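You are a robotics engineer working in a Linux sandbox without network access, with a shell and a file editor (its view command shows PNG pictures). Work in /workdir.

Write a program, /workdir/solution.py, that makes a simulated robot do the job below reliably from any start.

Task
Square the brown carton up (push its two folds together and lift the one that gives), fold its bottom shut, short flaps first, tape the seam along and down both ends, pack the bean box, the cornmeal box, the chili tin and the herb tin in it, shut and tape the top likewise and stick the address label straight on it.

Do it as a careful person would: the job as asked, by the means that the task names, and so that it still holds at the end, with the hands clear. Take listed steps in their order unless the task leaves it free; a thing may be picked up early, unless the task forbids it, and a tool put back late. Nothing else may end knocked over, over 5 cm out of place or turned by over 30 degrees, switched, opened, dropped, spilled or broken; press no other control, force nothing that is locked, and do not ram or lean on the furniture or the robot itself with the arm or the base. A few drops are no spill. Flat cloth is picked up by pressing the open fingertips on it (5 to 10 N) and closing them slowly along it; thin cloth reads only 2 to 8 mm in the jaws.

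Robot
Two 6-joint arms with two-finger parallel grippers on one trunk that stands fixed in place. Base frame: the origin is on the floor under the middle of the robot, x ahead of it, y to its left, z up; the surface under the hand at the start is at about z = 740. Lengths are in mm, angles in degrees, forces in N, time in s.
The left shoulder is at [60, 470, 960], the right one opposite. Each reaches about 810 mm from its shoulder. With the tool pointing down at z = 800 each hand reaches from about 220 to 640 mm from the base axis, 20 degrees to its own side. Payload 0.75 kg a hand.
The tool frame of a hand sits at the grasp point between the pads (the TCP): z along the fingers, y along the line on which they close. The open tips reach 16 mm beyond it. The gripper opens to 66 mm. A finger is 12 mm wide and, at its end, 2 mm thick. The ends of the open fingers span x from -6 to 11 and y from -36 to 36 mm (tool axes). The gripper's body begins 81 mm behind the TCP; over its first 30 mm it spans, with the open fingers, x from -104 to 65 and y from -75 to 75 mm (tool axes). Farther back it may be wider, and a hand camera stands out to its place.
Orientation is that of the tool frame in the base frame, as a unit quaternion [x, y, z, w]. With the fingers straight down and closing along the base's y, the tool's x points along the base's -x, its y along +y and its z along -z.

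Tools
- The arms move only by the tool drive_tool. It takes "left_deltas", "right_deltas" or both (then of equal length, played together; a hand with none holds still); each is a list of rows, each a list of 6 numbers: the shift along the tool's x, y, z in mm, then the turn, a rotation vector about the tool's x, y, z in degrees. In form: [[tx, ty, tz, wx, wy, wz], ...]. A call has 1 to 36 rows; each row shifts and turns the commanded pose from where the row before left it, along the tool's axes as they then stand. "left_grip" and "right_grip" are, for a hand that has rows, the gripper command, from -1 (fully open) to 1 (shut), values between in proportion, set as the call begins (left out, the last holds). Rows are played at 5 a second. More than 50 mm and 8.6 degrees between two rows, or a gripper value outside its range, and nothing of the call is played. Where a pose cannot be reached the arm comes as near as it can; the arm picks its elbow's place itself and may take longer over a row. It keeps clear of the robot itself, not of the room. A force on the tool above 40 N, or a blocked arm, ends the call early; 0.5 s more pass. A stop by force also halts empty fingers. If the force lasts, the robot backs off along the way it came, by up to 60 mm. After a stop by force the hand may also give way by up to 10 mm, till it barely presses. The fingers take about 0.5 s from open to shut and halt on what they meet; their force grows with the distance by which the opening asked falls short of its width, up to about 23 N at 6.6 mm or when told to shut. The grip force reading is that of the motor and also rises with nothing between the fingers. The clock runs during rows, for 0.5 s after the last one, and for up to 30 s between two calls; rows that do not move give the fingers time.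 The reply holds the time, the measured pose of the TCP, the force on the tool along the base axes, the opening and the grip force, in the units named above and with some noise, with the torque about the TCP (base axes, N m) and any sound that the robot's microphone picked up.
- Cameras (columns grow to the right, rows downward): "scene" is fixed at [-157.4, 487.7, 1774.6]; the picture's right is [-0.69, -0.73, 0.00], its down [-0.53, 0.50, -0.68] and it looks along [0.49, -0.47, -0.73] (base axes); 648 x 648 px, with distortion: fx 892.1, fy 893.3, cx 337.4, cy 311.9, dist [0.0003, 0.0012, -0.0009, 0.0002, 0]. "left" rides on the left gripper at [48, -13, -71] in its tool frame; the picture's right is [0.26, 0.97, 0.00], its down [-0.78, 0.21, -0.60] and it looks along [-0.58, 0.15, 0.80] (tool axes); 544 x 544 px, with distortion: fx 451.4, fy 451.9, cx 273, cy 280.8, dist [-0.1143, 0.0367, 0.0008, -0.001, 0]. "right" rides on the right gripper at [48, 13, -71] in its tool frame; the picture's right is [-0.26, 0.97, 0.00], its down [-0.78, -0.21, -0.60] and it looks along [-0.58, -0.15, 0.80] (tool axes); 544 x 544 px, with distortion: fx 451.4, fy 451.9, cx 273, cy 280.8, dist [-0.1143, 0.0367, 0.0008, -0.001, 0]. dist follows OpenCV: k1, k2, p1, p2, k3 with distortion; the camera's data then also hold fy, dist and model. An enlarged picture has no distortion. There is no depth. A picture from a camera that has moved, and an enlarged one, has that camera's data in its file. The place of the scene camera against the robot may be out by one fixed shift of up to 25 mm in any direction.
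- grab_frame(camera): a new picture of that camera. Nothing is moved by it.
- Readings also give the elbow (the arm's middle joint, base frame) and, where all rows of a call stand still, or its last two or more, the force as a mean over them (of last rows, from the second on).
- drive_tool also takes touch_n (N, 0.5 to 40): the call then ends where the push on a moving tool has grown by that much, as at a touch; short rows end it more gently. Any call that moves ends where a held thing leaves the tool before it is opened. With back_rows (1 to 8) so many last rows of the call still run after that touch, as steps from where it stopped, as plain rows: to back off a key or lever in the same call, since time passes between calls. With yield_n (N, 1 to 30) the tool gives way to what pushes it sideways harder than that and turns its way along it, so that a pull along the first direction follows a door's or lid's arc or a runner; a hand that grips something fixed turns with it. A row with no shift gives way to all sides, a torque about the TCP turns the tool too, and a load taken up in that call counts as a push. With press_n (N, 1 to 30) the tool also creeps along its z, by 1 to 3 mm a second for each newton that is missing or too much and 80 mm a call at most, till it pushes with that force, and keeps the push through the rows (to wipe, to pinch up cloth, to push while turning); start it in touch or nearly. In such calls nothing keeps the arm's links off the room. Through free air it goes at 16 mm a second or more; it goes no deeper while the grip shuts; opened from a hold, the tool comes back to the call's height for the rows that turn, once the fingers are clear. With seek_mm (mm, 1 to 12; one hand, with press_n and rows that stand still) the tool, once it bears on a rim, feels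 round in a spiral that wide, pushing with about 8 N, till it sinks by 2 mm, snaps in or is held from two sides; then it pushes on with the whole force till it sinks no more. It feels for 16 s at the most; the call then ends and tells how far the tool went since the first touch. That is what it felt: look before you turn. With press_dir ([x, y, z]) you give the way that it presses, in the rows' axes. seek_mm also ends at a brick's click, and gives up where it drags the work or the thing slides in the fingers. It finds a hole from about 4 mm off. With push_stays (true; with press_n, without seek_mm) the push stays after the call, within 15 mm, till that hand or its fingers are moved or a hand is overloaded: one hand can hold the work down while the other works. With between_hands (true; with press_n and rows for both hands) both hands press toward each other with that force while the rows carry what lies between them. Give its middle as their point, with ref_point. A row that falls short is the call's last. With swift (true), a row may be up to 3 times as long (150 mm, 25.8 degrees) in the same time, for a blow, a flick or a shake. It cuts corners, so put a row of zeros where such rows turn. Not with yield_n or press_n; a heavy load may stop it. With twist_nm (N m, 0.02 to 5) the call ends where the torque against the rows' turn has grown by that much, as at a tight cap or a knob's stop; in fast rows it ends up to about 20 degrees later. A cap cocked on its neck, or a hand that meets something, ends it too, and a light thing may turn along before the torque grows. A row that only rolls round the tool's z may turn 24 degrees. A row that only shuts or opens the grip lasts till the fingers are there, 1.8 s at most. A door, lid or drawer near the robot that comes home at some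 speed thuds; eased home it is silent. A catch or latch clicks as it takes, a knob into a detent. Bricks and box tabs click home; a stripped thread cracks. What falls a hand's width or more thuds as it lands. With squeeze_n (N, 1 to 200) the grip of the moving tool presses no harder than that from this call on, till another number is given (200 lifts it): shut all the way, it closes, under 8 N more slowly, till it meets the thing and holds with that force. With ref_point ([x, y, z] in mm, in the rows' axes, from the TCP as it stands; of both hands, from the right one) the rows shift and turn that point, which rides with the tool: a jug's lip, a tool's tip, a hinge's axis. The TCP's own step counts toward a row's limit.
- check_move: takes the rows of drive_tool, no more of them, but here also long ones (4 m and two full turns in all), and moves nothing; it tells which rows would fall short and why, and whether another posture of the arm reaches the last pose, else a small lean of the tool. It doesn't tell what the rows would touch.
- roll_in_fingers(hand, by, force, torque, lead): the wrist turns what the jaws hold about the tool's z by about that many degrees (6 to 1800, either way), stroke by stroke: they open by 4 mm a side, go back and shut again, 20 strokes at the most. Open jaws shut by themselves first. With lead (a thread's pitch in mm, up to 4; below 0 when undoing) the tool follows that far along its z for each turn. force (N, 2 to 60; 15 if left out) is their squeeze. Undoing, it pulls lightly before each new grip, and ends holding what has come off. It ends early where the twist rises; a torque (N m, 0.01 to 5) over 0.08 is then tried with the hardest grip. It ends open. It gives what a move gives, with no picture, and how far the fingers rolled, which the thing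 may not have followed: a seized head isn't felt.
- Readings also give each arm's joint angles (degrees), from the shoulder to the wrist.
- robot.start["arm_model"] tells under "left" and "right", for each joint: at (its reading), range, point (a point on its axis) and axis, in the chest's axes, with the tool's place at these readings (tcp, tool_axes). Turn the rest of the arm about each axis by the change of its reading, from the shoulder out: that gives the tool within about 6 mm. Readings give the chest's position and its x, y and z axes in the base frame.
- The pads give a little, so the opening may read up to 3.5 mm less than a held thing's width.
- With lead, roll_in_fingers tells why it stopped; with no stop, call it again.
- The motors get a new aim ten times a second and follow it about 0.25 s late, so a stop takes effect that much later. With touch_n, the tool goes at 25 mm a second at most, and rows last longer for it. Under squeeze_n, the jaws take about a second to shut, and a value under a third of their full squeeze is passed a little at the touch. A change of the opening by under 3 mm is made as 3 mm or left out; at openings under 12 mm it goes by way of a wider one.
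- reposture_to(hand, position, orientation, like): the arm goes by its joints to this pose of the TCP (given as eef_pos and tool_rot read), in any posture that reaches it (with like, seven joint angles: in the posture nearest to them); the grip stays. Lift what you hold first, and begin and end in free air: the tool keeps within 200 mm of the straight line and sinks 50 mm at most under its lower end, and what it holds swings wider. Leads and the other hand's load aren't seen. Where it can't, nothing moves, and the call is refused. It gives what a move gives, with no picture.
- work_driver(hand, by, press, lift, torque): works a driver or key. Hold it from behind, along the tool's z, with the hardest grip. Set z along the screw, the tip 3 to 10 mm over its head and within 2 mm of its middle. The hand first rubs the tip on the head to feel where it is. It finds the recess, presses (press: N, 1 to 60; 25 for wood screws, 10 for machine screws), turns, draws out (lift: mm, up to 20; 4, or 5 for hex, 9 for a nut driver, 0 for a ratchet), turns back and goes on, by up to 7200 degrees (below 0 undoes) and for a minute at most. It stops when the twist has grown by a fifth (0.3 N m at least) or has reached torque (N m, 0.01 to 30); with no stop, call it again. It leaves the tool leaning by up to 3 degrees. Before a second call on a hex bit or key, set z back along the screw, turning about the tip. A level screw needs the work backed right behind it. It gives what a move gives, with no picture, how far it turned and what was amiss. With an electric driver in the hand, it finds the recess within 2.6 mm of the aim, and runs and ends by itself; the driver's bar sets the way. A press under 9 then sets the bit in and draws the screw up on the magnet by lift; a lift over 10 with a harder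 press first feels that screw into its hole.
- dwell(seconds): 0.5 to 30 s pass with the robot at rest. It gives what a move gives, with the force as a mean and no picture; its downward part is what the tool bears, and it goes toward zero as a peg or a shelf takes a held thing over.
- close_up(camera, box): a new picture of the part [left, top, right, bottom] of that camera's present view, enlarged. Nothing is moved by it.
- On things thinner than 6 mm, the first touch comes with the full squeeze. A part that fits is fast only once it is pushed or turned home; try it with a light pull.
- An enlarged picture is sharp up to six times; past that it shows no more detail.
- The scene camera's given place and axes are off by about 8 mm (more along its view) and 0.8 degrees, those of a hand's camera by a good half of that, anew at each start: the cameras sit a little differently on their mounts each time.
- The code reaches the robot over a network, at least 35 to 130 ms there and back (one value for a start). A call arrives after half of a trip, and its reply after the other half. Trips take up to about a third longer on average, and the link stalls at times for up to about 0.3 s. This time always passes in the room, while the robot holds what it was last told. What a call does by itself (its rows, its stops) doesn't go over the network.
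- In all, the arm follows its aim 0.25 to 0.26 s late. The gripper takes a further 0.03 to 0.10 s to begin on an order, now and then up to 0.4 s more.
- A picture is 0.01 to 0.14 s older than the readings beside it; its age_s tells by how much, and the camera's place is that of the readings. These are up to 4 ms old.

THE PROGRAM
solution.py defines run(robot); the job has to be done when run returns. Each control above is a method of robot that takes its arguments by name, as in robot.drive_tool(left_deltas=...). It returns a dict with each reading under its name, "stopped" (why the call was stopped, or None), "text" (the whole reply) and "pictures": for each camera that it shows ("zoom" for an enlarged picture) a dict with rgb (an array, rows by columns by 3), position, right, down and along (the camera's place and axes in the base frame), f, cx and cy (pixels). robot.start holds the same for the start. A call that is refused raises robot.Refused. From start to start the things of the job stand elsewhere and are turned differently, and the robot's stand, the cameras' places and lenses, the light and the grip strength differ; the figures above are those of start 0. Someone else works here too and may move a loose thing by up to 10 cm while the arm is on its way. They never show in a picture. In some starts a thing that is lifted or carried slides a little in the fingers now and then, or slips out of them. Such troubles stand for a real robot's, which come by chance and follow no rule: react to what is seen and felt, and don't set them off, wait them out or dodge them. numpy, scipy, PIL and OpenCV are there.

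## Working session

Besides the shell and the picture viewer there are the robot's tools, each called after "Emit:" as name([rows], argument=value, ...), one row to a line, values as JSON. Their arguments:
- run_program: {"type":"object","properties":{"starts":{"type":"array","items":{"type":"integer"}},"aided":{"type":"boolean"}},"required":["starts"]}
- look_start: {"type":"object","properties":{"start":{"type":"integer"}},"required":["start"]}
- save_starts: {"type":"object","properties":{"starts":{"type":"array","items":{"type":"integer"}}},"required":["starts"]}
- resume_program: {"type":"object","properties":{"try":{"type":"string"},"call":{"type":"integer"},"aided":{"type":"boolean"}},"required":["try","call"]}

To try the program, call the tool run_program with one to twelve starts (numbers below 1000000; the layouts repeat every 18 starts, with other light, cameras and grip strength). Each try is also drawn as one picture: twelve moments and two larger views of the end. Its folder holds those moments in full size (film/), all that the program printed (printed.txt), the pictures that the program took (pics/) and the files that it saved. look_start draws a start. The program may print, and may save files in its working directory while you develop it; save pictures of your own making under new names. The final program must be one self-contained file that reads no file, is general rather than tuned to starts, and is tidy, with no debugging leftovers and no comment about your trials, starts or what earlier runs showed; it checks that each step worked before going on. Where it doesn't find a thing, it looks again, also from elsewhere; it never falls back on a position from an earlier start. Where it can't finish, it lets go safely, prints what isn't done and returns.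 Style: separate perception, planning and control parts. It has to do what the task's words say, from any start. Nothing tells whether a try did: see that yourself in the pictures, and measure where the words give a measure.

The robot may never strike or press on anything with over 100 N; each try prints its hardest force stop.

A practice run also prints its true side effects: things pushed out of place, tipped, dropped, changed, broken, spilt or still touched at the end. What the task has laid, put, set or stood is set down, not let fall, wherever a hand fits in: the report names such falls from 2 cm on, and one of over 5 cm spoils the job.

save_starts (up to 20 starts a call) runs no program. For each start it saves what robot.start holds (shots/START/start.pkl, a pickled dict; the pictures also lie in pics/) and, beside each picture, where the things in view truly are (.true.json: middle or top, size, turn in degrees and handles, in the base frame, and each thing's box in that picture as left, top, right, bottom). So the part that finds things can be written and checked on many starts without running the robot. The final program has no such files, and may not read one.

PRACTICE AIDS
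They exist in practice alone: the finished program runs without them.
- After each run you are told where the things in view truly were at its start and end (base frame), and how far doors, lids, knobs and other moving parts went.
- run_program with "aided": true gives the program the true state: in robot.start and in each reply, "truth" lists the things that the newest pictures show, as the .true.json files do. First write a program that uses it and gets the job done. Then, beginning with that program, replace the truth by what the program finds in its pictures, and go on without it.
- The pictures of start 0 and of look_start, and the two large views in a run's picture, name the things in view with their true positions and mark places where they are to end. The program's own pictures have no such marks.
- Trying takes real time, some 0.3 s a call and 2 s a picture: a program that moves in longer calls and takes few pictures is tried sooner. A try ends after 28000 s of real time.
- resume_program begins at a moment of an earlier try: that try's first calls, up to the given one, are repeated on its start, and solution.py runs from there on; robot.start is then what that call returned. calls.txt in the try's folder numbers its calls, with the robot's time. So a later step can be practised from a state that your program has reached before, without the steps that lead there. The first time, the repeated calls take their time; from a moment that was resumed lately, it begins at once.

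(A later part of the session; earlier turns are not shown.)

```bash
cd /workdir; cat parts/70_job.py
```

```text
# ======================================================================================================================
# The job
# ======================================================================================================================

# From where the standing carton is looked at, in this order: hand, azimuth, tilt and distance.
VIEWPOINTS = [("left", -60, 55, 400), ("right", 150, 12, 350), ("right", 75, 66, 380), ("left", -80, 30, 380),
              ("right", 40, 45, 420), ("left", -35, 45, 420)]
# From where the tape on each face is looked at, and by how much it differs from the card at the least.
TAPE_VIEWPOINTS = {TOP: [("right", 150, 12, 350), ("right", 100, 42, 300), ("left", -80, 42, 300), ("right", 60, 20, 300)],
                   FAR: [("right", 135, 45, 280), ("right", 170, 25, 280)],
                   NEAR: [("right", 45, 45, 280), ("left", -45, 45, 300)]}
TAPE_CONTRAST = 0.12


class Job(Worker):
    """The steps of the job, each of which checks its own outcome."""

    RETRIES = 5

    def __init__(self, robot):
        super().__init__(robot)
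        self.sites = self.lying = self.holding = self.gun_home = None
        self.label_laid = False

    def attempt(self, step):
        """Does a step; after trouble it frees the hands, looks at the carton again and does what is left of the step."""
        for retry in range(self.RETRIES + 1):
            try:
                if retry:
                    self.recover()
                return step()
            except Trouble:
                if retry == self.RETRIES:
                    raise

    def free_hands(self):
        """Draws both hands back from the work and puts down what they carry. A peeled label has no place but the carton."""
        for hand in ("right", "left"):
            if self.arms[hand].load is None and 0.5 < self.hands.opening(hand) < 8:
                self.hands.grip(hand, 30)
            if hand == "left":
                self.let_up()
            self.back_off(hand)
        for hand, arm in self.arms.items():
            if arm.load is not None and arm.load.name != "label":
                self.check_hold(hand)
                if arm.load.name in GOODS:
                    self.set_down(hand, self.scene.spots[arm.load.name])
                else:
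                    self.put_gun_back()

    def recover(self):
        self.free_hands()
        if self.scene.carton is not None and self.scene.carton.pose.z[2] > 0.5:
            self.sight_carton([hand for hand in HANDS if self.arms[hand].load is None])

    def give_up(self):
        """Leaves the work with the hands empty and clear, as far as they can be got so."""
        for act in (self.free_hands, self.free_hands, self.finish):
            with contextlib.suppress(Trouble):
                act()

    def seek(self, name):
        self.let_up()
        return super().seek(name)

    def stands_in(self, name, room):
        return gap_between(blocks_of(GOODS[name], self.scene.spots[name]), room) < -8

    def make_room(self):
        """Chooses where to work, and moves the goods that stand there, or that could not be fetched once the carton does."""
        spots = self.scene.spots
        self.sites = choose_sites(self.spaces([*GOODS, "flat carton", "table"]), spots["flat carton"])
        room = working_room(self.sites, spots["flat carton"])
        carton = Carton.standing(upright_spot(self.sites.station), 90, (0, -28, 0, -28), True).blocks()

        def later(name):
            return self.spaces([name, "flat carton"], carton)["left"]

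        for _ in range(2 * len(GOODS)):
            hindering = [name for name in GOODS if self.stands_in(name, room)]
            remote = [name for name in GOODS if best_grasp(later(name), spots[name], goods_grasps(name))[0] < 6]
            if not any(self.bring(name, later(name), goods_grasps(name, (0, 12, -12)), room) for name in hindering + remote):
                break
        if hindering:
            raise Trouble("the goods could not be put aside")

    def sight_flat(self):
        last = self.scene.spots["flat carton"]
        self.park("left")
        view = self.look("right", last @ vec(0, -HALF_WIDTH, 0), 30, 12, 420)
        spot = find([view], FLAT, last, 130, 45) or self.seek("flat carton")
        (x, y, yaw), _, _ = fit_outline([view], "brown", lambda v: Carton.lying(level(v[0], v[1], TABLE, v[2]), 2).solids(),
                                        (*spot.p[:2], spot.yaw), (8, 8, 3), (9, 6, 4, 3))
        self.scene.spots["flat carton"] = level(x, y, TABLE, yaw)
        return self.scene.spots["flat carton"]

    def place_flat(self):
        """Drags the flat carton, one end at a time, to where both hands reach its folds; gives its spot."""
        goal = self.sites.flat
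        for _ in range(8):
            spot = self.sight_flat()
            misses = {along: norm(goal @ (Y * along) - spot @ (Y * along)) for along in (70, -220)}
            if max(misses.values()) < 14:
                return spot
            along = 70 if misses[70] > 14 else -220
            space = self.space("right", ["flat carton", "table"], 0)
            ways = [[flat_drag(spot.blend(goal, share), along, turn) for share in (0, 0.5, 1)] for turn in range(0, 360, 30)]
            way = max(ways, key=lambda poses: space.rate(poses) - abs(self.arms["right"].chain.solve(poses[0])[5]) / 50)
            self.travel("right", way[0].moved(Z * 40), 0)
            self.hands.move({"right": way[0].moved(Z * 3)}, step=12)
            self.hands.move({"right": way[:1] * 5 + way[1:]}, step=10, press_n=6)
            self.hands.withdraw("right", Z * 50)
        raise Trouble("the flat carton could not be drawn into place")

    def sight_tube(self, spot):
        """Finds the lying carton, however far it is open; gives its spot and its corner's angle."""
        def build(values):
            return Carton.lying(level(*values[:2], TABLE, values[2]), values[3])

        starts = [(spot.p[0], spot.p[1] + shift, spot.yaw, corner) for corner in range(2, 136, 22) for shift in (-50, 0, 50, 100)]
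        views, middle = [], spot @ vec(-30, 0, 75)
        for round_ in range(2):
            views += [self.look("right", middle, 40 + 40 * round_, 35, 400), self.look("left", middle, -55 - 25 * round_, 45, 420)]
            values = find_carton(views, build, starts, (16, 16, 5, 10))
            if values is not None:
                self.scene.spots.pop("flat carton", None)
                self.scene.carton, self.lying = build(values), level(*values[:2], TABLE, values[2])
                return self.lying, max(values[3], 2)
        raise Trouble("the carton is not to be made out")

    def lift_fold(self, spot, corner, rise):
        """Pushes the folds together and lifts the right one, rise above its middle; True if it came along."""
        hands = self.hands
        outward = {hand: spot.y * SIDE[hand] for hand in HANDS}
        starts = {"left": fold_stop(spot, corner).moved(outward["left"] * 8),
                  "right": fold_hook(spot, corner).moved(outward["right"] * 8 + Z * rise)}
        for hand, opening in (("right", FULL_OPENING), ("left", 0)):
            self.travel(hand, starts[hand].ahead(-50), opening)
        hands.move({hand: starts[hand].moved(Z * 6) for hand in HANDS}, step=12)
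        hands.move({"left": pressing(starts["left"], -3 * Z), "right": starts["right"]}, step=4)
        hands.settle("right")
        stages = [(corner, 3)] + [stage for stage in ((2.1, 15), (4, 24), (10, 26), (20, 16), (32, 9), (45, 5)) if stage[0] > corner]
        hands.move({"left": [pressing(fold_stop(spot, angle), force * outward["right"] - 3 * Z) for angle, force in stages],
                    "right": [pressing(fold_hook(spot, angle).moved(Z * rise * (angle < 20)), force * outward["left"])
                              for angle, force in stages]}, step=7)
        view = self.snap("right")
        return max((corner, 45), key=lambda angle: likeness([view], "brown", Carton.lying(spot, angle).solids())) >= 45

    def bend_over(self, spot, corner):
        """Opens the carton on, and bends it so far past square that it springs back to square; gives its spot."""
        hands, tube = self.hands, spot.moved(spot.y * ((self.sites.tube.p - spot.p) @ spot.y))
        stages = [(spot.blend(tube, share), corner + (90 - corner) * share) for share in np.linspace(0.1, 1, 10)]
        hands.move({"left": [pressing(fold_stop(*stage).moved(Z * 3), -4 * spot.y) for stage in stages],
                    "right": [pressing(fold_hook(*stage), 4 * spot.y) for stage in stages]}, step=12)
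        hands.move({"right": pressing(top_drag(tube, 90), 4 * spot.y - 18 * Z)}, step=5, turn=3)
        away = fold_stop(tube, 90).ahead(-30)
        hands.move({"left": [away, away.moved(tube.y * 110 + Z * 130)]})
        hands.move({"right": [pressing(top_drag(tube, angle), np.interp(angle, (100, 135), (-18, -7)) * Z + 3 * spot.y)
                              for angle in np.linspace(94, 135, 10)]}, step=8)
        hands.call("dwell", seconds=8)
        hands.move({"right": [pressing(top_drag(tube, angle), -4 * Z) for angle in np.linspace(130, 105, 6)]
                    + [top_drag(tube, 100).moved(Z * 50)]}, step=12)
        return tube

    def square(self):
        for rise in (1, -2, 4, 1, 7):
            spot, corner = (None, 2) if self.lying is None else self.sight_tube(self.lying)
            if corner > 80:
                return
            if corner < 6:
                self.scene.spots.setdefault("flat carton", spot)
                self.scene.carton = None
                spot = self.lying = self.place_flat()
            if self.lift_fold(spot, corner, rise):
                self.lying = self.bend_over(spot, max(corner, 45))
            else:
                self.hands.move({hand: self.hands.pose(hand).ahead(-50).moved(Y * 10 * SIDE[hand]) for hand in HANDS})
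            self.scene.carton = Carton.lying(self.lying, 90)
        raise Trouble("the carton would not stay square")

    def stand(self):
        """Takes the tube by a short flap and stands it on the station, bottom up."""
        hands, tube = self.hands, self.scene.carton
        if tube.pose.z[2] < 0.5:
            goal, pinch = Carton.standing(self.sites.station, tube.corner, (0, 0, 0, 0), False), flap_pinch(tube)
            self.park("left")
            self.travel("right", (tube.pose @ pinch).ahead(-40), 40)
            hands.move({"right": tube.pose @ pinch}, step=12)
            if not 0.5 < hands.grip("right", 0, squeeze_n=200) < 7:
                hands.move({"right": (tube.pose @ pinch).ahead(-40)}, opening={"right": 40})
                self.sight_tube(self.lying)
                raise Trouble("the flap is not in the hand")
            hands.move({"right": [frame @ pinch for frame in turning_up(tube, goal)]}, step=20)
            self.scene.carton = goal
            hands.move({"right": goal.pose @ pinch}, step=6)
            hands.grip("right", 30)
            hands.move({"right": (goal.pose @ pinch).ahead(-50)}, step=15)
        self.sight_carton()

    def sight_carton(self, hands=HANDS):
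        """Finds the standing carton again: where it is, how square it is and how its upper flaps stand."""
        known = self.scene.carton

        def build(values):
            return Carton(level(*values[:2], known.pose.p[2], values[2]), values[3], values[4:], known.lower)

        place = vec(*known.pose.p[:2], known.pose.yaw, known.corner)
        starts = [np.r_[place, known.upper]]
        starts += [np.r_[place, known.with_flaps({side: angle}).upper] for side in range(4) for angle in (0, 45)]
        starts += [np.r_[place, known.with_flaps({LEFT: 53, RIGHT: 53}).upper]]
        views = []
        for hand, *viewpoint in (entry for entry in VIEWPOINTS if entry[0] in hands):
            views.append(self.look(hand, known.pose.p - Z * 25, *viewpoint))
            if len(views) == 3:
                starts += [starts[0] + np.r_[x, y, np.zeros(6)] for x in (-60, 0, 60) for y in (-60, 0, 60)]
            values = find_carton(views, build, starts, (12, 12, 4, 3, 12, 12, 12, 12)) if len(views) > 1 else None
            if values is not None:
                self.scene.carton = build(values)
                return self.scene.carton
        raise Trouble("the carton is not to be made out")

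    def fold_short(self, side):
        """Bends a short flap so far in that it stays nearly shut."""
        hands, carton = self.hands, self.scene.carton
        farthest = 131 if carton.lower.any() else 138

        def pull(angle, depth):
            return flap_pull(carton, side, angle, 1, 1 if side == FAR else -1, depth, 46 if side == FAR else 42)

        first = max(carton.upper[side] - 4, -10)
        self.travel("right", pull(first, -35), 0)
        hands.move({"right": [pull(angle, np.interp(angle, (first, first + 3, 30, 60), (0, 8, 6, 2)))
                              for angle in np.r_[first, np.linspace(first + 3, farthest, 24)]]}, step=10)
        hands.call("dwell", seconds=6)
        hands.move({"right": [pull(122, 0), pull(108, 0), pull(108, -130)]})
        self.scene.carton = carton.with_flaps({side: 78})

    def fold_shorts(self):
        for side in (FAR, NEAR):
            if self.scene.carton.upper[side] < 65:
                self.park("left")
                self.fold_short(side)
                if self.sight_carton().upper[side] < 65:
                    raise Trouble("a short flap did not stay in")

    def fold_longs(self):
        """Folds the long flaps over the short ones, which the right hand holds down till the first one covers them.

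        Ends with the left hand holding both shut.
        """
        hands, carton = self.hands, self.scene.carton

        def push(side, first, last, depth):
            return [flap_push(carton, side, angle, depth) for angle in np.linspace(first, last, int(abs(last - first) / 5) + 2)]

        covered = max(carton.upper[[LEFT, RIGHT]]) > 28
        if covered:
            carton = self.scene.carton = carton.with_flaps({side: min(carton.upper[side], 40) for side in (LEFT, RIGHT)})
        else:
            self.travel("right", short_flap_hold(carton, 110), FULL_OPENING)
        self.travel("left", flap_push(carton, LEFT, carton.upper[LEFT], -25), 0)
        if not covered:
            hands.move({"right": short_flap_hold(carton, 35)})
            hands.move({"right": short_flap_hold(carton, -6)}, step=6)
            hands.move({"left": push(LEFT, carton.upper[LEFT], 35, 6)}, step=8, hold=1)
            hands.move({"right": [short_flap_hold(carton, 40), short_flap_hold(carton, 110),
                                  short_flap_hold(carton, 120).moved(-carton.pose.y * 100)]})
        hands.move({"left": push(LEFT, carton.upper[LEFT] if covered else 35, 88, 3)}, step=10, hold=8)
        keep = [flap_keep(carton, angle, np.interp(angle, (50, 90), (0, 8))) for angle in range(27, 91, 7)]
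        hands.move({"left": push(LEFT, 80, 32, -7) + [keep[0].pose.moved(Z * 30)] + keep}, step=12)
< truncated lines 272-330 >
...urface.
        """
        hands, roller, shift, taken = self.hands, GUN_HELD.inv().p, np.zeros(3), vec(*places[0])
        into, gains = {FAR: -X, TOP: -Z, NEAR: X}[face], [1.0, 1.08, 1.16]
        for place in places:
            while True:
                goal = gun_at(carton, face, *(place + shift[::2]), gains[0] * vec(*force))
                hands.move({"right": goal._replace(pose=goal.pose.moved(carton.pose.y * shift[1]))}, step=6, turn=2)
                taken = vec(*place) if hands.heard("rip") else taken
                if len(gains) == 1 or norm(place - taken) < 1.1 * TAPE_STRETCH or (face != TOP and place[1] > -4):
                    break
                gains.pop(0)
            error = (hands.pose("right") @ roller - self.arms["right"].aim @ roller) @ carton.pose.R
            shift -= 0.5 * (error + shift) * (into == 0)
            if face == TOP:
                shift[2] += 0.3 * (hands.force("right")[2] + GUN_WEIGHT + gains[0] * force[1])
            shift = np.clip(shift, -16, 16)
            yield norm(place - taken), error @ into

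    def tape_far_end(self, carton):
        """Rolls tape up the far wall and over its rim."""
        hands, touch = self.hands, HALF_LENGTH + CARD + ROLLER
        self.hold_down(carton, -55)
        self.travel("right", gun_at(carton, FAR, touch + 32, -48).pose)
        hands.move({"right": gun_at(carton, FAR, touch + 14, -48)}, step=10)
        hands.move({"right": gun_at(carton, FAR, touch, -48, (-4, 0))}, step=5, turn=2)
        for _ in self.roll(carton, FAR, [(touch, z) for z in range(-44, 13, 4)], (-7.3, 0)):
            pass
        hands.move({"right": [gun_at(carton, FAR, touch + 10, 20), gun_at(carton, FAR, touch + 14, 40)]}, step=8, turn=2)

    def tape_top(self, carton, first, drag):
        """Rolls tape along the seam from a place on; the left hand makes way once half of it holds the flaps.

        drag is the push along the seam that the gun is rocked by. False if the tape stopped coming off.
        """
        hands, top = self.hands, ROLLER + CARD / 2
        if first > -8:
            self.hold_down(carton, -55)
        else:
            self.let_up()
        self.travel("right", gun_at(carton, TOP, first, top + 34).pose)
        hands.move({"right": gun_at(carton, TOP, first, top + 10)}, step=10)
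        way = np.r_[first, first, np.arange(first, -HALF_LENGTH - 3, -6)]
        for along, (bare, _) in zip(way, self.roll(carton, TOP, [(x, top) for x in way], (-drag, -13.5))):
            if bare > 2.2 * TAPE_STRETCH or along + bare < TAPE_STRETCH - HALF_LENGTH - 3:
                break
            if along < -8 and bare < TAPE_STRETCH:
                self.let_up()
        hands.move({"right": gun_at(carton, TOP, along, top + 26)}, step=10)
        return bare < 2.2 * TAPE_STRETCH

    def turn_wrist(self, pose):
        """Takes the gun to a pose that needs the wrist bent the other way; through the straight wrist it goes by the joints."""
        arm, bend = self.arms["right"], np.sign(self.arms["right"].q[4])
        way = arm.chain.turn_over(arm.q, arm.chain.solve(pose, -bend), GUN_HELD.inv().p)
        before, after = ([q for q in way if q[4] * sign > 6] for sign in (bend, -bend))
        self.hands.move({"right": [arm.q, *before]}, step=15)
        self.hands.anchor("right", after[0])
        self.hands.move({"right": after}, step=15)

    def tape_near_end(self, carton):
        """Sets the roller well under the rim, rolls it up there and then down the near wall, and draws the gun away till
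        the tape parts.
        """
        hands, touch = self.hands, -HALF_LENGTH - CARD - ROLLER
        self.let_up()
        self.travel("right", gun_at(carton, TOP, touch, 45).pose)
        self.turn_wrist(gun_at(carton, NEAR, touch - 14, 24).pose)
        self.hold_down(carton, 5)
        hands.move({"right": gun_at(carton, NEAR, touch - 14, -28)}, step=10)
        hands.move({"right": gun_at(carton, NEAR, touch, -28, (2, 0))}, step=5, hold=1)
        way = np.r_[-26, -20, -14, -9, -6, np.arange(-8, -44, -5)]
        for height, (_, ahead) in zip(way, self.roll(carton, NEAR, [(touch, z) for z in way], (6.8, -0.5))):
            if ahead > 11:
                break
        hands.move({"right": gun_at(carton, NEAR, touch - 10, height + 6)}, step=6, turn=2)
        hands.move({"right": [gun_at(carton, NEAR, touch - 14, 20), gun_at(carton, NEAR, touch - 20, 110)]}, step=15)
        self.let_up()

    def sight_tape(self):
        """For each face, the stretches of the seam that have no tape."""
        carton, bare = self.scene.carton, {}
        for face, viewpoints in TAPE_VIEWPOINTS.items():
            stretches = carton.stretches(face)
            contrasts = np.full(len(stretches), np.nan)
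            for hand, *viewpoint in viewpoints:
                unseen = [stretch.p for stretch, contrast in zip(stretches, contrasts) if not contrast > TAPE_CONTRAST]
                if unseen:
                    view = self.look(hand, np.mean(unseen, 0), *viewpoint)
                    contrasts = np.fmax(contrasts, [tape_contrast(view, stretch) for stretch in align(view, carton).stretches(face)])
            bare[face] = [stretch for stretch, contrast in zip(stretches, contrasts) if not contrast > TAPE_CONTRAST]
        return bare

    def tape(self):
        """Tapes the seam and both ends, and goes over what is still bare with a fresh hold on the gun."""
        bare = {face: self.scene.carton.stretches(face) for face in (FAR, TOP, NEAR)}
        for _ in range(6):
            if self.holding is None:
                if min(self.sight_carton().upper[[LEFT, RIGHT]]) < 70:
                    self.fold_longs()
                    bare[TOP] = self.scene.carton.stretches(TOP)
                else:
                    bare = self.sight_tape()
            if not any(bare.values()):
                return
            carton, laid, drag = self.scene.carton, True, 0.5
            self.take_gun()
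            if bare[FAR]:
                self.tape_far_end(carton)
                bare[FAR], drag = [], 3.2
            if bare[TOP]:
                along = max((carton.pose.inv() @ stretch.p)[0] for stretch in bare[TOP])
                laid = self.tape_top(carton, min(along + TAPE_STRETCH, HALF_LENGTH - 10 - 3.5 * drag), drag)
            if bare[NEAR] and laid:
                self.tape_near_end(carton)
            self.put_gun_back()
            if laid:
                self.let_up()
        raise Trouble("the tape did not take")

    def flip(self):
        """Clamps the carton between both hands' fingertips and turns it over in the air.

        It swings ahead by its weight and friction drags it on past upright, so the hands roll too far and then back.
        """
        hands, carton = self.hands, self.scene.carton
        if carton.lower.any():
            return
        first, last = level(*carton.pose.p[:2], TABLE, carton.pose.yaw), upright_spot(self.sites.station)

        def clamp(spot, rise, gap, roll):
            return {hand: wall_clamp(spot.moved(Z * rise), hand, gap, roll) for hand in HANDS}

        for hand, pose in clamp(first, 0, 45, 90).items():
            self.travel(hand, pose, 0)
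        hands.move(clamp(first, 0, 12, 90), step=15)
        hands.settle(*HANDS)
        hands.move(clamp(first, 0, -8, 90), step=5, hold=2)
        way = [clamp(first.blend(last, turn / 225), min(60 + turn, 110), -8, 90 + turn) for turn in range(0, 226, 15)]
        way += [clamp(last, 60 + turn, -8, 270 + turn) for turn in (30, 15, 0)]
        hands.move({hand: [poses[hand] for poses in way] for hand in HANDS}, step=15)
        self.scene.carton = Carton.standing(last, 180 - carton.corner, carton.lower, True)
        hands.move(clamp(last, 15, -8, 270), step=12)
        hands.move(clamp(last, -2, -8, 270), step=5, hold=2)
        hands.move(clamp(last, 0, 30, 270), step=10)
        hands.move(clamp(last, 110, 60, 270))
        self.sight_carton()

    def bend_longs(self, sense, farthest):
        """Bends both long flaps at once, so that the carton stays put: outward (sense -1) or back in (1)."""
        hands, carton, sides = self.hands, self.scene.carton, {"left": LEFT, "right": RIGHT}

        def touch(hand, angle, depth):
            pose = flap_pull(carton, sides[hand], angle, sense, -sense * SIDE[hand], 0, 46 if sense < 0 else -35)
            return pose.moved(-Z * depth if sense < 0 else -Y * SIDE[hand] * depth)

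        starts = {hand: sense * carton.upper[side] for hand, side in sides.items()}
        for hand in HANDS:
            self.travel(hand, touch(hand, starts[hand], -35), 0)
        hands.move({hand: [touch(hand, angle, 3) for angle in np.linspace(starts[hand], farthest, 12)] for hand in HANDS}, step=8, hold=2)
        hands.move({hand: [touch(hand, angle, -10) for angle in (farthest - 15, farthest - 30)]
                    + [touch(hand, farthest - 30, -10).moved(Z * 60)] for hand in HANDS}, step=15)
        self.scene.carton = carton.with_flaps(dict.fromkeys(sides.values(), sense * (farthest - 27)))
        self.sight_carton()

    def spread(self):
        if max(self.scene.carton.upper[[LEFT, RIGHT]]) > -18:
            self.bend_longs(-1, 63)
        if max(self.scene.carton.upper[[LEFT, RIGHT]]) > -18:
            raise Trouble("the long flaps did not stay spread")

    def unspread(self):
        if min(self.scene.carton.upper[[LEFT, RIGHT]]) < -12:
            self.bend_longs(1, 12)
        if min(self.scene.carton.upper[[LEFT, RIGHT]]) < -12:
            raise Trouble("the long flaps did not stay upright")

    def fetch(self, name):
        """Gets a box or tin into the right hand's reach, putting others aside where they hinder that; gives the grasp."""
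        spots, grasps = self.scene.spots, packing_grasps(name)
        room = [Box(self.scene.carton.pose, (-170, 0, -WALL), (60, HALF_WIDTH + 210, 0)), Box(spots[name], (-170, -90, 0), (170, 90, 50))]
        others = [other for other in GOODS if other != name and other in spots and self.stands_in(other, room)]
        for other in [None, *others]:
            if other:
                self.shift(other, free_places(self.scene, other, room))
            space = self.spaces([name])["right"]
            if best_grasp(space, spots[name], grasps)[0] > 5 or self.bring(name, space, grasps, []):
                return best_grasp(space, spots[name], grasps)[1]
        raise Trouble(f"the {name} cannot be brought to the right hand")

    def pack(self, name):
        """Sets a box or tin into the carton with the right hand."""
        hands, grasp = self.hands, self.fetch(name)
        self.park("left")
        self.pick("right", name, grasp)
        pose = packing_pose(self.scene.carton, name, grasp)
        self.travel("right", pose.moved(Z * 190), without=[name])
        self.check_hold("right")
        hands.settle("right")
        hands.move({"right": pose.moved(Z * 15)}, step=20)
        hands.move({"right": pose}, step=5)
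        self.arms["right"].load = None
        del self.scene.spots[name]
        hands.grip("right", 58)
        hands.move({"right": [pose.ahead(-20), pose.ahead(-20).moved(Z * 170)]}, step=20)

    def pack_all(self):
        for name in GOODS:
            if name in self.scene.spots:
                self.pack(name)
        carton, missing = self.sight_carton(), list(GOODS)
        floor = level(*carton.pose.p[:2], TABLE + 2 * CARD, carton.pose.yaw)
        for azimuth in (150, 30, 270):
            if missing:
                view = self.look("right", floor.p, azimuth, 6, 380)
                missing = [name for name in missing if find([view], GOODS[name]._replace(least=0.3), floor, 95) is None]
        for name in missing:
            self.scene.spots[name] = self.seek(name)
        if missing:
            raise Trouble(f"the {missing[0]} is not in the carton")

    def peel_label(self, place):
        """The left hand peels the label off its feeder and holds it over a place."""
        hands, arm = self.hands, self.arms["left"]
        if arm.load is None:
            self.park("right")
            view = self.look("left", self.scene.spots["label"].p + Z * LABEL_HEIGHT, -20, 20, 280)
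            feeder = self.verify(view, "label").moved(Z * LABEL_HEIGHT)
            self.travel("left", label_pinch(feeder, -95, 10), 20)
            hands.move({"left": [label_pinch(feeder, -72, 0), label_pinch(feeder, -48, 0)]}, step=6)
            hands.settle("left")
            hands.grip("left", 0, squeeze_n=200)
            arm.load = Load("label", BASE, np.array([[0, 0, 50, 40]]), 0, Z * 50)
            hands.move({"left": [label_pinch(feeder, *at) for at in ((-48, 15), (-75, 60), (-85, 110), (-85, 170))]}, step=12)
        hands.move({"left": label_pinch(place, -17, 125)})
        hanging = Box(place @ Pose((-17, 0, 125), rot(Y, 47)), (35, -25, -1), (90, 25, 1))
        for azimuth in (120, 75):
            view = self.look("right", hanging.pose.p, azimuth, 35, 300)
            if np.median(view.sample(view.tint("bright"), view.project(hanging.balls()[:, :3]))) > 0.7:
                return
        arm.load = None
        raise Trouble("the label is not in the hand")

    def lay_label(self, place):
        """The left hand lets the label down on a place, where the right one tacks it."""
        hands = self.hands
        self.travel("right", dab(place, 50, 70).moved(-Y * 130), 0)
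        hands.move({"left": label_pinch(place, -17, 100)}, step=10)
        hands.settle("left")
        hands.move({"left": [label_pinch(place, *at) for at in ((-17, 80), (-17, 66), (-27, 45), (-38, 22), (-42, 13))]}, step=5)
        hands.move({"right": [dab(place, 30, 40).moved(-Y * 20), dab(place, 30, 14)]})
        hands.move({"right": pressing(dab(place, 30, 0), -6 * Z)}, step=4, hold=2)
        self.arms["left"].load, self.label_laid = None, True
        hands.grip("left", 10)
        hands.move({"left": label_pinch(place, -70, 16)}, step=5)
        hands.move({"left": label_pinch(place, -110, 70).moved(Y * 100)})

    def label(self):
        """Sticks the label on the left flap, over the tape's edge, and dabs it down all along."""
        place = self.scene.carton.pose @ Pose((0, 30, CARD / 2))
        if self.label_laid:
            self.travel("right", dab(place, 30, 50), 0)
        else:
            self.peel_label(place)
            self.lay_label(place)
        way = [dab(place, 30, 18)]
        for along in (10, -15, -45, 45):
            way += [dab(place, along, 18), *[pressing(dab(place, along, 0), -6 * Z)] * 3, dab(place, along, 18)]
        self.hands.move({"right": way}, step=8)
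        for azimuth in (90, 150):
            spot = find([self.look("right", place.p, azimuth, 15, 330)], STUCK_LABEL, place, 40, 30)
            if spot is not None and abs(wrap(spot.yaw - place.yaw, 180)) < 8:
                return
        raise Trouble("the label does not lie straight on the carton")

    def finish(self):
        self.park(*HANDS)
```

```bash
cd /workdir; sed -n 270,332p parts/70_job.py; cat parts/80_run.py; cat parts/55_moves.py
```

```text
        keep = [flap_keep(carton, angle, np.interp(angle, (50, 90), (0, 8))) for angle in range(27, 91, 7)]
        hands.move({"left": push(LEFT, 80, 32, -7) + [keep[0].pose.moved(Z * 30)] + keep}, step=12)
        self.scene.carton = carton.with_flaps({LEFT: 85})
        self.travel("right", flap_push(carton, RIGHT, carton.upper[RIGHT], -25), 0)
        hands.move({"right": push(RIGHT, carton.upper[RIGHT], 50, 6) + push(RIGHT, 55, 85, 3) + [seam_hold(carton, -1)]}, step=8)
        hands.call("dwell", seconds=3)
        hands.move({"left": [keep[-1].pose.moved(carton.pose.y * y + Z * z) for y, z in ((5, 30), (50, 110))]}, step=15)
        self.scene.carton = carton.with_flaps({LEFT: 88, RIGHT: 85, FAR: 88, NEAR: 88})
        self.hold_down(self.sight_carton(["left"]), -55)
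        hands.move({"right": [seam_hold(carton, 35), seam_hold(carton, 70).moved(-carton.pose.y * 70)]})
        self.scene.carton = self.scene.carton.with_flaps(dict.fromkeys(range(4), 90))
        if min(self.sight_carton(["right"]).upper[[LEFT, RIGHT]]) < 70:
            raise Trouble("a long flap did not stay shut")

    def hold_down(self, carton, along):
        """The left hand presses both long flaps shut, and the carton onto the table."""
        if self.holding != along:
            self.let_up()
            self.travel("left", straddle(carton, along, 75).moved(carton.pose.y * 6), FULL_OPENING)
            self.holding = along
            self.hands.move({"left": [straddle(carton, along, 8), pressing(straddle(carton, along, 0), -22 * Z)]}, step=10)

    def let_up(self):
        if self.holding is not None:
            carton, along, self.holding = self.scene.carton, self.holding, None
            self.hands.move({"left": [straddle(carton, along, 30), straddle(carton, along, 75).moved(carton.pose.y * 150)]})

    def take_gun(self):
        hands, arm, spot = self.hands, self.arms["right"], self.scene.spots["tape gun"]
        spot = self.verify(self.look("right", spot @ vec(-160, 40, 40), spot.yaw, 20, 340), "tape gun")
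        self.gun_home = self.gun_home or spot
        pose = handy_gun_spot(arm.chain, spot).moved(Z * GUN_HEIGHT) @ GUN_GRASP
        self.travel("right", pose.ahead(-90), 48)
        hands.settle("right")
        hands.move({"right": pose}, step=15)
        hands.grip("right", 0, squeeze_n=200)
        balls = np.vstack([block.balls() for block in blocks_of(GUN, GUN_HELD.inv() @ Pose(-Z * GUN_HEIGHT))])
        arm.load = Load("tape gun", GUN_HELD, balls, GUN_WEIGHT, GUN_HELD.inv() @ GUN_CENTRE)
        arm.opening = HANDLE_WIDTH
        hands.move({"right": pose.moved(Z * 120)}, step=15, hold=4)
        self.check_hold("right")

    def put_gun_back(self):
        hands, arm = self.hands, self.arms["right"]
        spot = handy_gun_spot(arm.chain, self.gun_home)
        pose = spot.moved(Z * GUN_HEIGHT) @ GUN_HELD
        if arm.q[4] < 0:
            self.turn_wrist(gun_at(self.scene.carton, TOP, -HALF_LENGTH - CARD - ROLLER, 120).pose)
        self.travel("right", pose.moved(Z * 110), without=["tape gun"])
        hands.move({"right": pose.moved(Z * 30)}, step=20)
        hands.settle("right")
        hands.move({"right": pose.moved(Z * 7)}, step=6)
        arm.load, self.scene.spots["tape gun"] = None, spot
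        hands.grip("right", 40)
        hands.move({"right": [pose.moved(Z * 7).ahead(-40), pose.ahead(-110)]}, step=15)

    def roll(self, carton, face, places, force):
        """Rolls the gun through places along and above the seam; it makes up for the arm's lag, and presses harder where
        no tape comes off.

        Yields for each place how far it lies from the last rip, and how far the hand has gone on for want of a surface.
        """
        hands, roller, shift, taken = self.hands, GUN_HELD.inv().p, np.zeros(3), vec(*places[0])
# Each step of the job: what it does, and the method of Job that does it.
STEPS = [("finding the things", "survey"), ("making room", "make_room"), ("squaring the carton", "square"),
         ("standing it bottom up", "stand"),
         ("folding the bottom's short flaps", "fold_shorts"), ("folding the bottom's long flaps", "fold_longs"),
         ("taping the bottom", "tape"), ("turning the carton over", "flip"), ("spreading the top flaps", "spread"),
         ("packing", "pack_all"), ("folding the top's short flaps", "fold_shorts"),
         ("raising the top's long flaps", "unspread"), ("folding the top's long flaps", "fold_longs"),
         ("taping the top", "tape"), ("sticking the label on", "label"), ("clearing the hands", "finish")]


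def run(robot):
    job = Job(robot)
    for number, (_, method) in enumerate(STEPS):
        try:
            job.attempt(getattr(job, method))
        except Exception as trouble:
            job.give_up()
            print(f"Stopped: {trouble}. Not done: {', '.join(what for what, _ in STEPS[number:])}.")
            return
    print("The carton is packed, taped and labelled.")
# ======================================================================================================================
# Planning: tool poses for each kind of move
# ======================================================================================================================

def tip_at(point, R, offset=(0, 0, 0)):
    """The tool pose that puts the shut fingers' tip, or a point at an offset from it, on a point."""
    return Pose(point - R @ (FINGERTIP + offset), R)


def pressing(pose, force):
    return Push(pose, np.asarray(force, float), pose @ FINGERTIP)


def gazes(hand, target, azimuth, tilt, distance):
    """Tool poses that show a target to the hand's camera from about one direction, each with its cost."""
    for swing, nod, farther, roll in itertools.product((0, -25, 25), (0, -12, 12, 24), (0, -60, 60), range(0, 360, 30)):
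        along = lean(rot(Z, azimuth + swing) @ X, tilt + nod)
        camera = Pose(target - along * (distance + farther), axes(along, x=rot(Z, roll) @ X) @ rot(X, -8))
        yield abs(swing) + 2 * abs(nod) + abs(farther) / 2, camera @ camera_mount(hand).inv()


def goods_grasp(turn, slant, depth, along=0):
    """The hand across a box or tin, in that thing's frame, slanted along it."""
    return tip_at(vec(along, 0, GOODS_HEIGHT - depth), rot(Z, turn) @ rot(Y, slant) @ axes(-Z, y=Y))


def hover(grasp):
    """Short of a grasp, where the hand's camera shows the thing between the fingers."""
    return grasp @ Pose((30, 0, -90))


def flat_drag(spot, along, turn):
    """The shut right hand upright on the flat carton, at a place between its folds."""
    return tip_at(spot @ vec(0, along, 2 * CARD), spot.R @ axes(lean(Y, 6), x=rot(Z, turn) @ X))


def fold_stop(spot, corner):
    """The shut left hand with its tip on the table against the left fold; it leans out as the wall rises.

    It is rolled so that the gripper's rail points away from where the label feeder may stand.
    """
    R = spot.R @ axes(lean(-Y, np.interp(corner, (40, 85), (27, 42))), x=-X) @ rot(Z, 30)
    return tip_at(spot @ vec(0, HALF_LENGTH + 4, 2), R)


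def right_fold(spot, corner):
    return spot @ vec(0, -HALF_LENGTH - 2 * HALF_WIDTH * cosd(corner), CARD + 2 * HALF_WIDTH * sind(corner))


def fold_hook(spot, corner):
    """The open right hand with its outer finger behind the right fold."""
    hang = np.interp(corner, (12, 45), (0, 6))
    return tip_at(right_fold(spot, corner) - Z * hang, spot.R @ axes(lean(Y, 15), x=-X), (0, -FULL_OPENING / 2, 0))


def top_drag(spot, corner):
    """The open right hand with its inner fingertip on the lying tube's upper wall."""
    R = spot.R @ axes(lean(Y, np.interp(corner, (88, 108), (4, -4))), x=-X)
    return tip_at(right_fold(spot, corner) + spot.R @ vec(0, 63, CARD), R, (0, FULL_OPENING / 2 + 1, 0))


def flap_pinch(tube):
    """The right hand on the lying tube's right short flap, in the carton's frame."""
    R = axes(-Z * sind(38) + Y * cosd(38), y=X)
    return tip_at(tube.pose.inv() @ (tube.hinge(NEAR) @ vec(0, 0, FLAP - 18)), R)


def turning_up(tube, goal):
    """Frames that take the carton from lying to standing. Its far edge stays on the table while its weight would skew it."""
    middle, frames = Pose(-Z * WALL / 2), []
    first, last = (tube.pose @ middle).p, (goal.pose @ middle).p
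    for share in np.linspace(0, 1, 13)[1:]:
        R = rot(Z, share * wrap(goal.pose.yaw - tube.pose.yaw)) @ tube.pose.R @ rot(X, 90 * share)
        frame = Pose(first + share * (last - first), R) @ middle.inv()
        lowest = np.vstack(Carton(frame, tube.corner).solids())[:, 2].min()
        frames.append(frame.moved(Z * (TABLE + np.interp(share, (0.65, 0.85), (-1, 15)) - lowest)))
    return frames


def finger_back(point, toward, angle, overhang, roll):
    """The shut hand, leaning toward a level direction, with its lower finger's back on a point short of the tip."""
    R = axes(lean(toward, angle), x=roll * np.cross(toward, Z))
    under = -unit(toward) * cosd(angle) - Z * sind(angle)
    return tip_at(point - under * (FINGER_SLOPE * overhang + 2), R, (0, 0, -overhang))


def flap_pull(carton, side, angle, sense, roll, depth, slant=46):
    """The hand that draws a flap toward itself, inward (sense 1) or outward (-1): over its edge, then on its face."""
    hinge = carton.hinge(side)
    flap = hinge @ Pose(R=rot(Y, -sense * angle))
    toward = rot(Z, np.interp(angle, (50, 90), (-15, 0)) * (side == NEAR)) @ (sense * hinge.x)
    if angle <= 62:
        return finger_back(flap @ vec(2 * sense, 0, FLAP) - Z * depth, toward, slant, 25, roll)
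    return finger_back(flap @ vec(sense, 0, FLAP - 25) - Z * depth, toward,
                       np.interp(angle, (62, 90, 120), (slant, 30, 5)), 0, roll)


def flap_push(carton, side, angle, depth):
    """The hand that pushes a long flap shut from outside."""
    along, roll = (-40, 1) if side == LEFT else (25, -1)
    edge = carton.hinge(side) @ Pose(R=rot(Y, -angle)) @ vec(2, 0, FLAP) + carton.pose.x * along
    return finger_back(edge - Z * depth, -carton.hinge(side).x, np.interp(angle, (0, 30, 60, 85), (86, 78, 72, 66)),
                       np.interp(angle, (0, 50, 85), (25, 22, 12)), roll)


def flap_keep(carton, angle, force):
    """The shut left hand with its tip on the left flap's face, where the other flap cannot trap it."""
    point = carton.hinge(LEFT) @ Pose(R=rot(Y, -angle)) @ vec(2, 0, FLAP - 24) - carton.pose.x * 40
    return pressing(finger_back(point, -carton.hinge(LEFT).x, 56, 0, 1), -force * Z)


def seam_hold(carton, height):
    """The shut right hand with its tip across the seam, so that it keeps both long flaps down."""
    return finger_back(carton.pose @ vec(25, 14, CARD / 2 + height), carton.pose.y, 54, 0, -1)


def short_flap_hold(carton, height):
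    """The open right hand with one fingertip on each short flap."""
    R = carton.pose.R @ rot(Z, 10) @ axes(lean(X, 22), x=Y)
    return tip_at(carton.pose @ vec(46, -27, height), R, (0, np.sign(R[2, 1]) * (FULL_OPENING / 2 + 1), 0))


def straddle(carton, along, height):
    """The open left hand with one fingertip on each long flap."""
    toward = carton.pose.R @ rot(Z, -30 if along < 0 else -60) @ X
    return tip_at(carton.pose @ vec(along, 0, CARD / 2 + height), axes(lean(toward, 45), x=-toward), (5.5, 0, 0))


# The tool in the gun's frame: as it takes the handle, and amid the few degrees that the held gun can swing through.
GUN_GRASP = Pose((-184, 32.6, -9), axes(lean(X, 30), x=-X))
GUN_HELD = Pose((-185, 33.5, -12), axes(lean(X, 32.5), x=-X))
GUN_WEIGHT, GUN_CENTRE, ROLLER = 4.4, vec(-120, 45, 0), 12.0
# For each face that is taped: how steeply the handle stands, and how far the gun has swung sideways by then.
GUN_STANCES = {FAR: (92, 3), TOP: (76, -4), NEAR: (20, -9)}


def gun_at(carton, face, along, height, force=(0, 0)):
    """The hand that holds the roller on the seam's line, for a face of the carton.

    force is the roller's push along the seam and upward. The gun rocks in the fingers under it, so the hand turns on by as
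    much. It also leans a little to the side from which the pressed roller rights itself, and stays above the platform.
    """
    pitch, swung = GUN_STANCES[face]
    if face == NEAR:
        pitch += max(0, 815 - carton.pose.p[2] - height) / 5
    R = rot(Z, (carton.corner - 90) * (face != TOP)) @ axes(-Y, x=X * cosd(pitch) - Z * sind(pitch)) @ rot(Y, 2)
    gun = carton.pose @ Pose((along, -swung, height), R)
    hand, push = gun @ GUN_HELD, carton.pose.R @ vec(force[0], 0, force[1])
    torque = (np.cross(gun.p - hand.p, push) + np.cross(gun @ GUN_CENTRE - hand.p, GUN_WEIGHT * Z)) @ hand.z / 1000
    return Push(hand.turned(hand.z, np.sign(torque) * np.interp(abs(torque), (0, 0.55, 1.3), (0, 3.5, 17))), push, gun.p)


def wall_clamp(spot, hand, gap, roll):
    """The shut hand with its tip low on a long wall of the carton that stands on a spot; roll turns it about itself."""
    out = SIDE[hand] * Y
    R = spot.R @ axes(-out * cosd(12) - Z * sind(12), x=X * sind(roll) - Z * cosd(roll))
    return tip_at(spot @ (out * (HALF_WIDTH + CARD + gap) + Z * (FLAP + 13)), R)


# For each of the goods: how far along the carton it goes, and on which side.
PACKING = {"bean box": (-47, 1), "cornmeal box": (-47, -1), "chili tin": (50, 1), "herb tin": (50, -1)}


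def packing_grasps(name):
    """The shallow grasps with which the gripper fits into the carton."""
    return [goods_grasp(turn, slant, 15) for slant in (10, -25) for turn in range(0, 360, GOODS[name].period or 30)]


def packing_pose(carton, name, grasp):
    """The hand as it sets a box or tin into the carton: on its inner edge, the wrist leaning toward the carton's middle."""
    along, side = PACKING[name]
    edge = Pose((along, side * 13, 2 - WALL), rot(X, side * 16))
    return carton.pose @ edge @ level(0, side * GOODS_WIDTH / 2, 0, -heading(along * grasp.z)) @ grasp


def label_pinch(frame, along, height):
    """The left hand on the label's free end, closing across its faces; frame lies amid the label."""
    return tip_at(frame @ vec(along, 0, height), frame.R @ rot(Y, 36) @ rot(Z, -15) @ axes(X, y=Z))


def dab(frame, along, height):
    """The shut right hand with its tip on the label, amid which frame lies."""
    return tip_at(frame @ vec(along, 0, height), frame.R @ axes(lean(vec(-0.3, 1, 0), 25), x=-Y))
```

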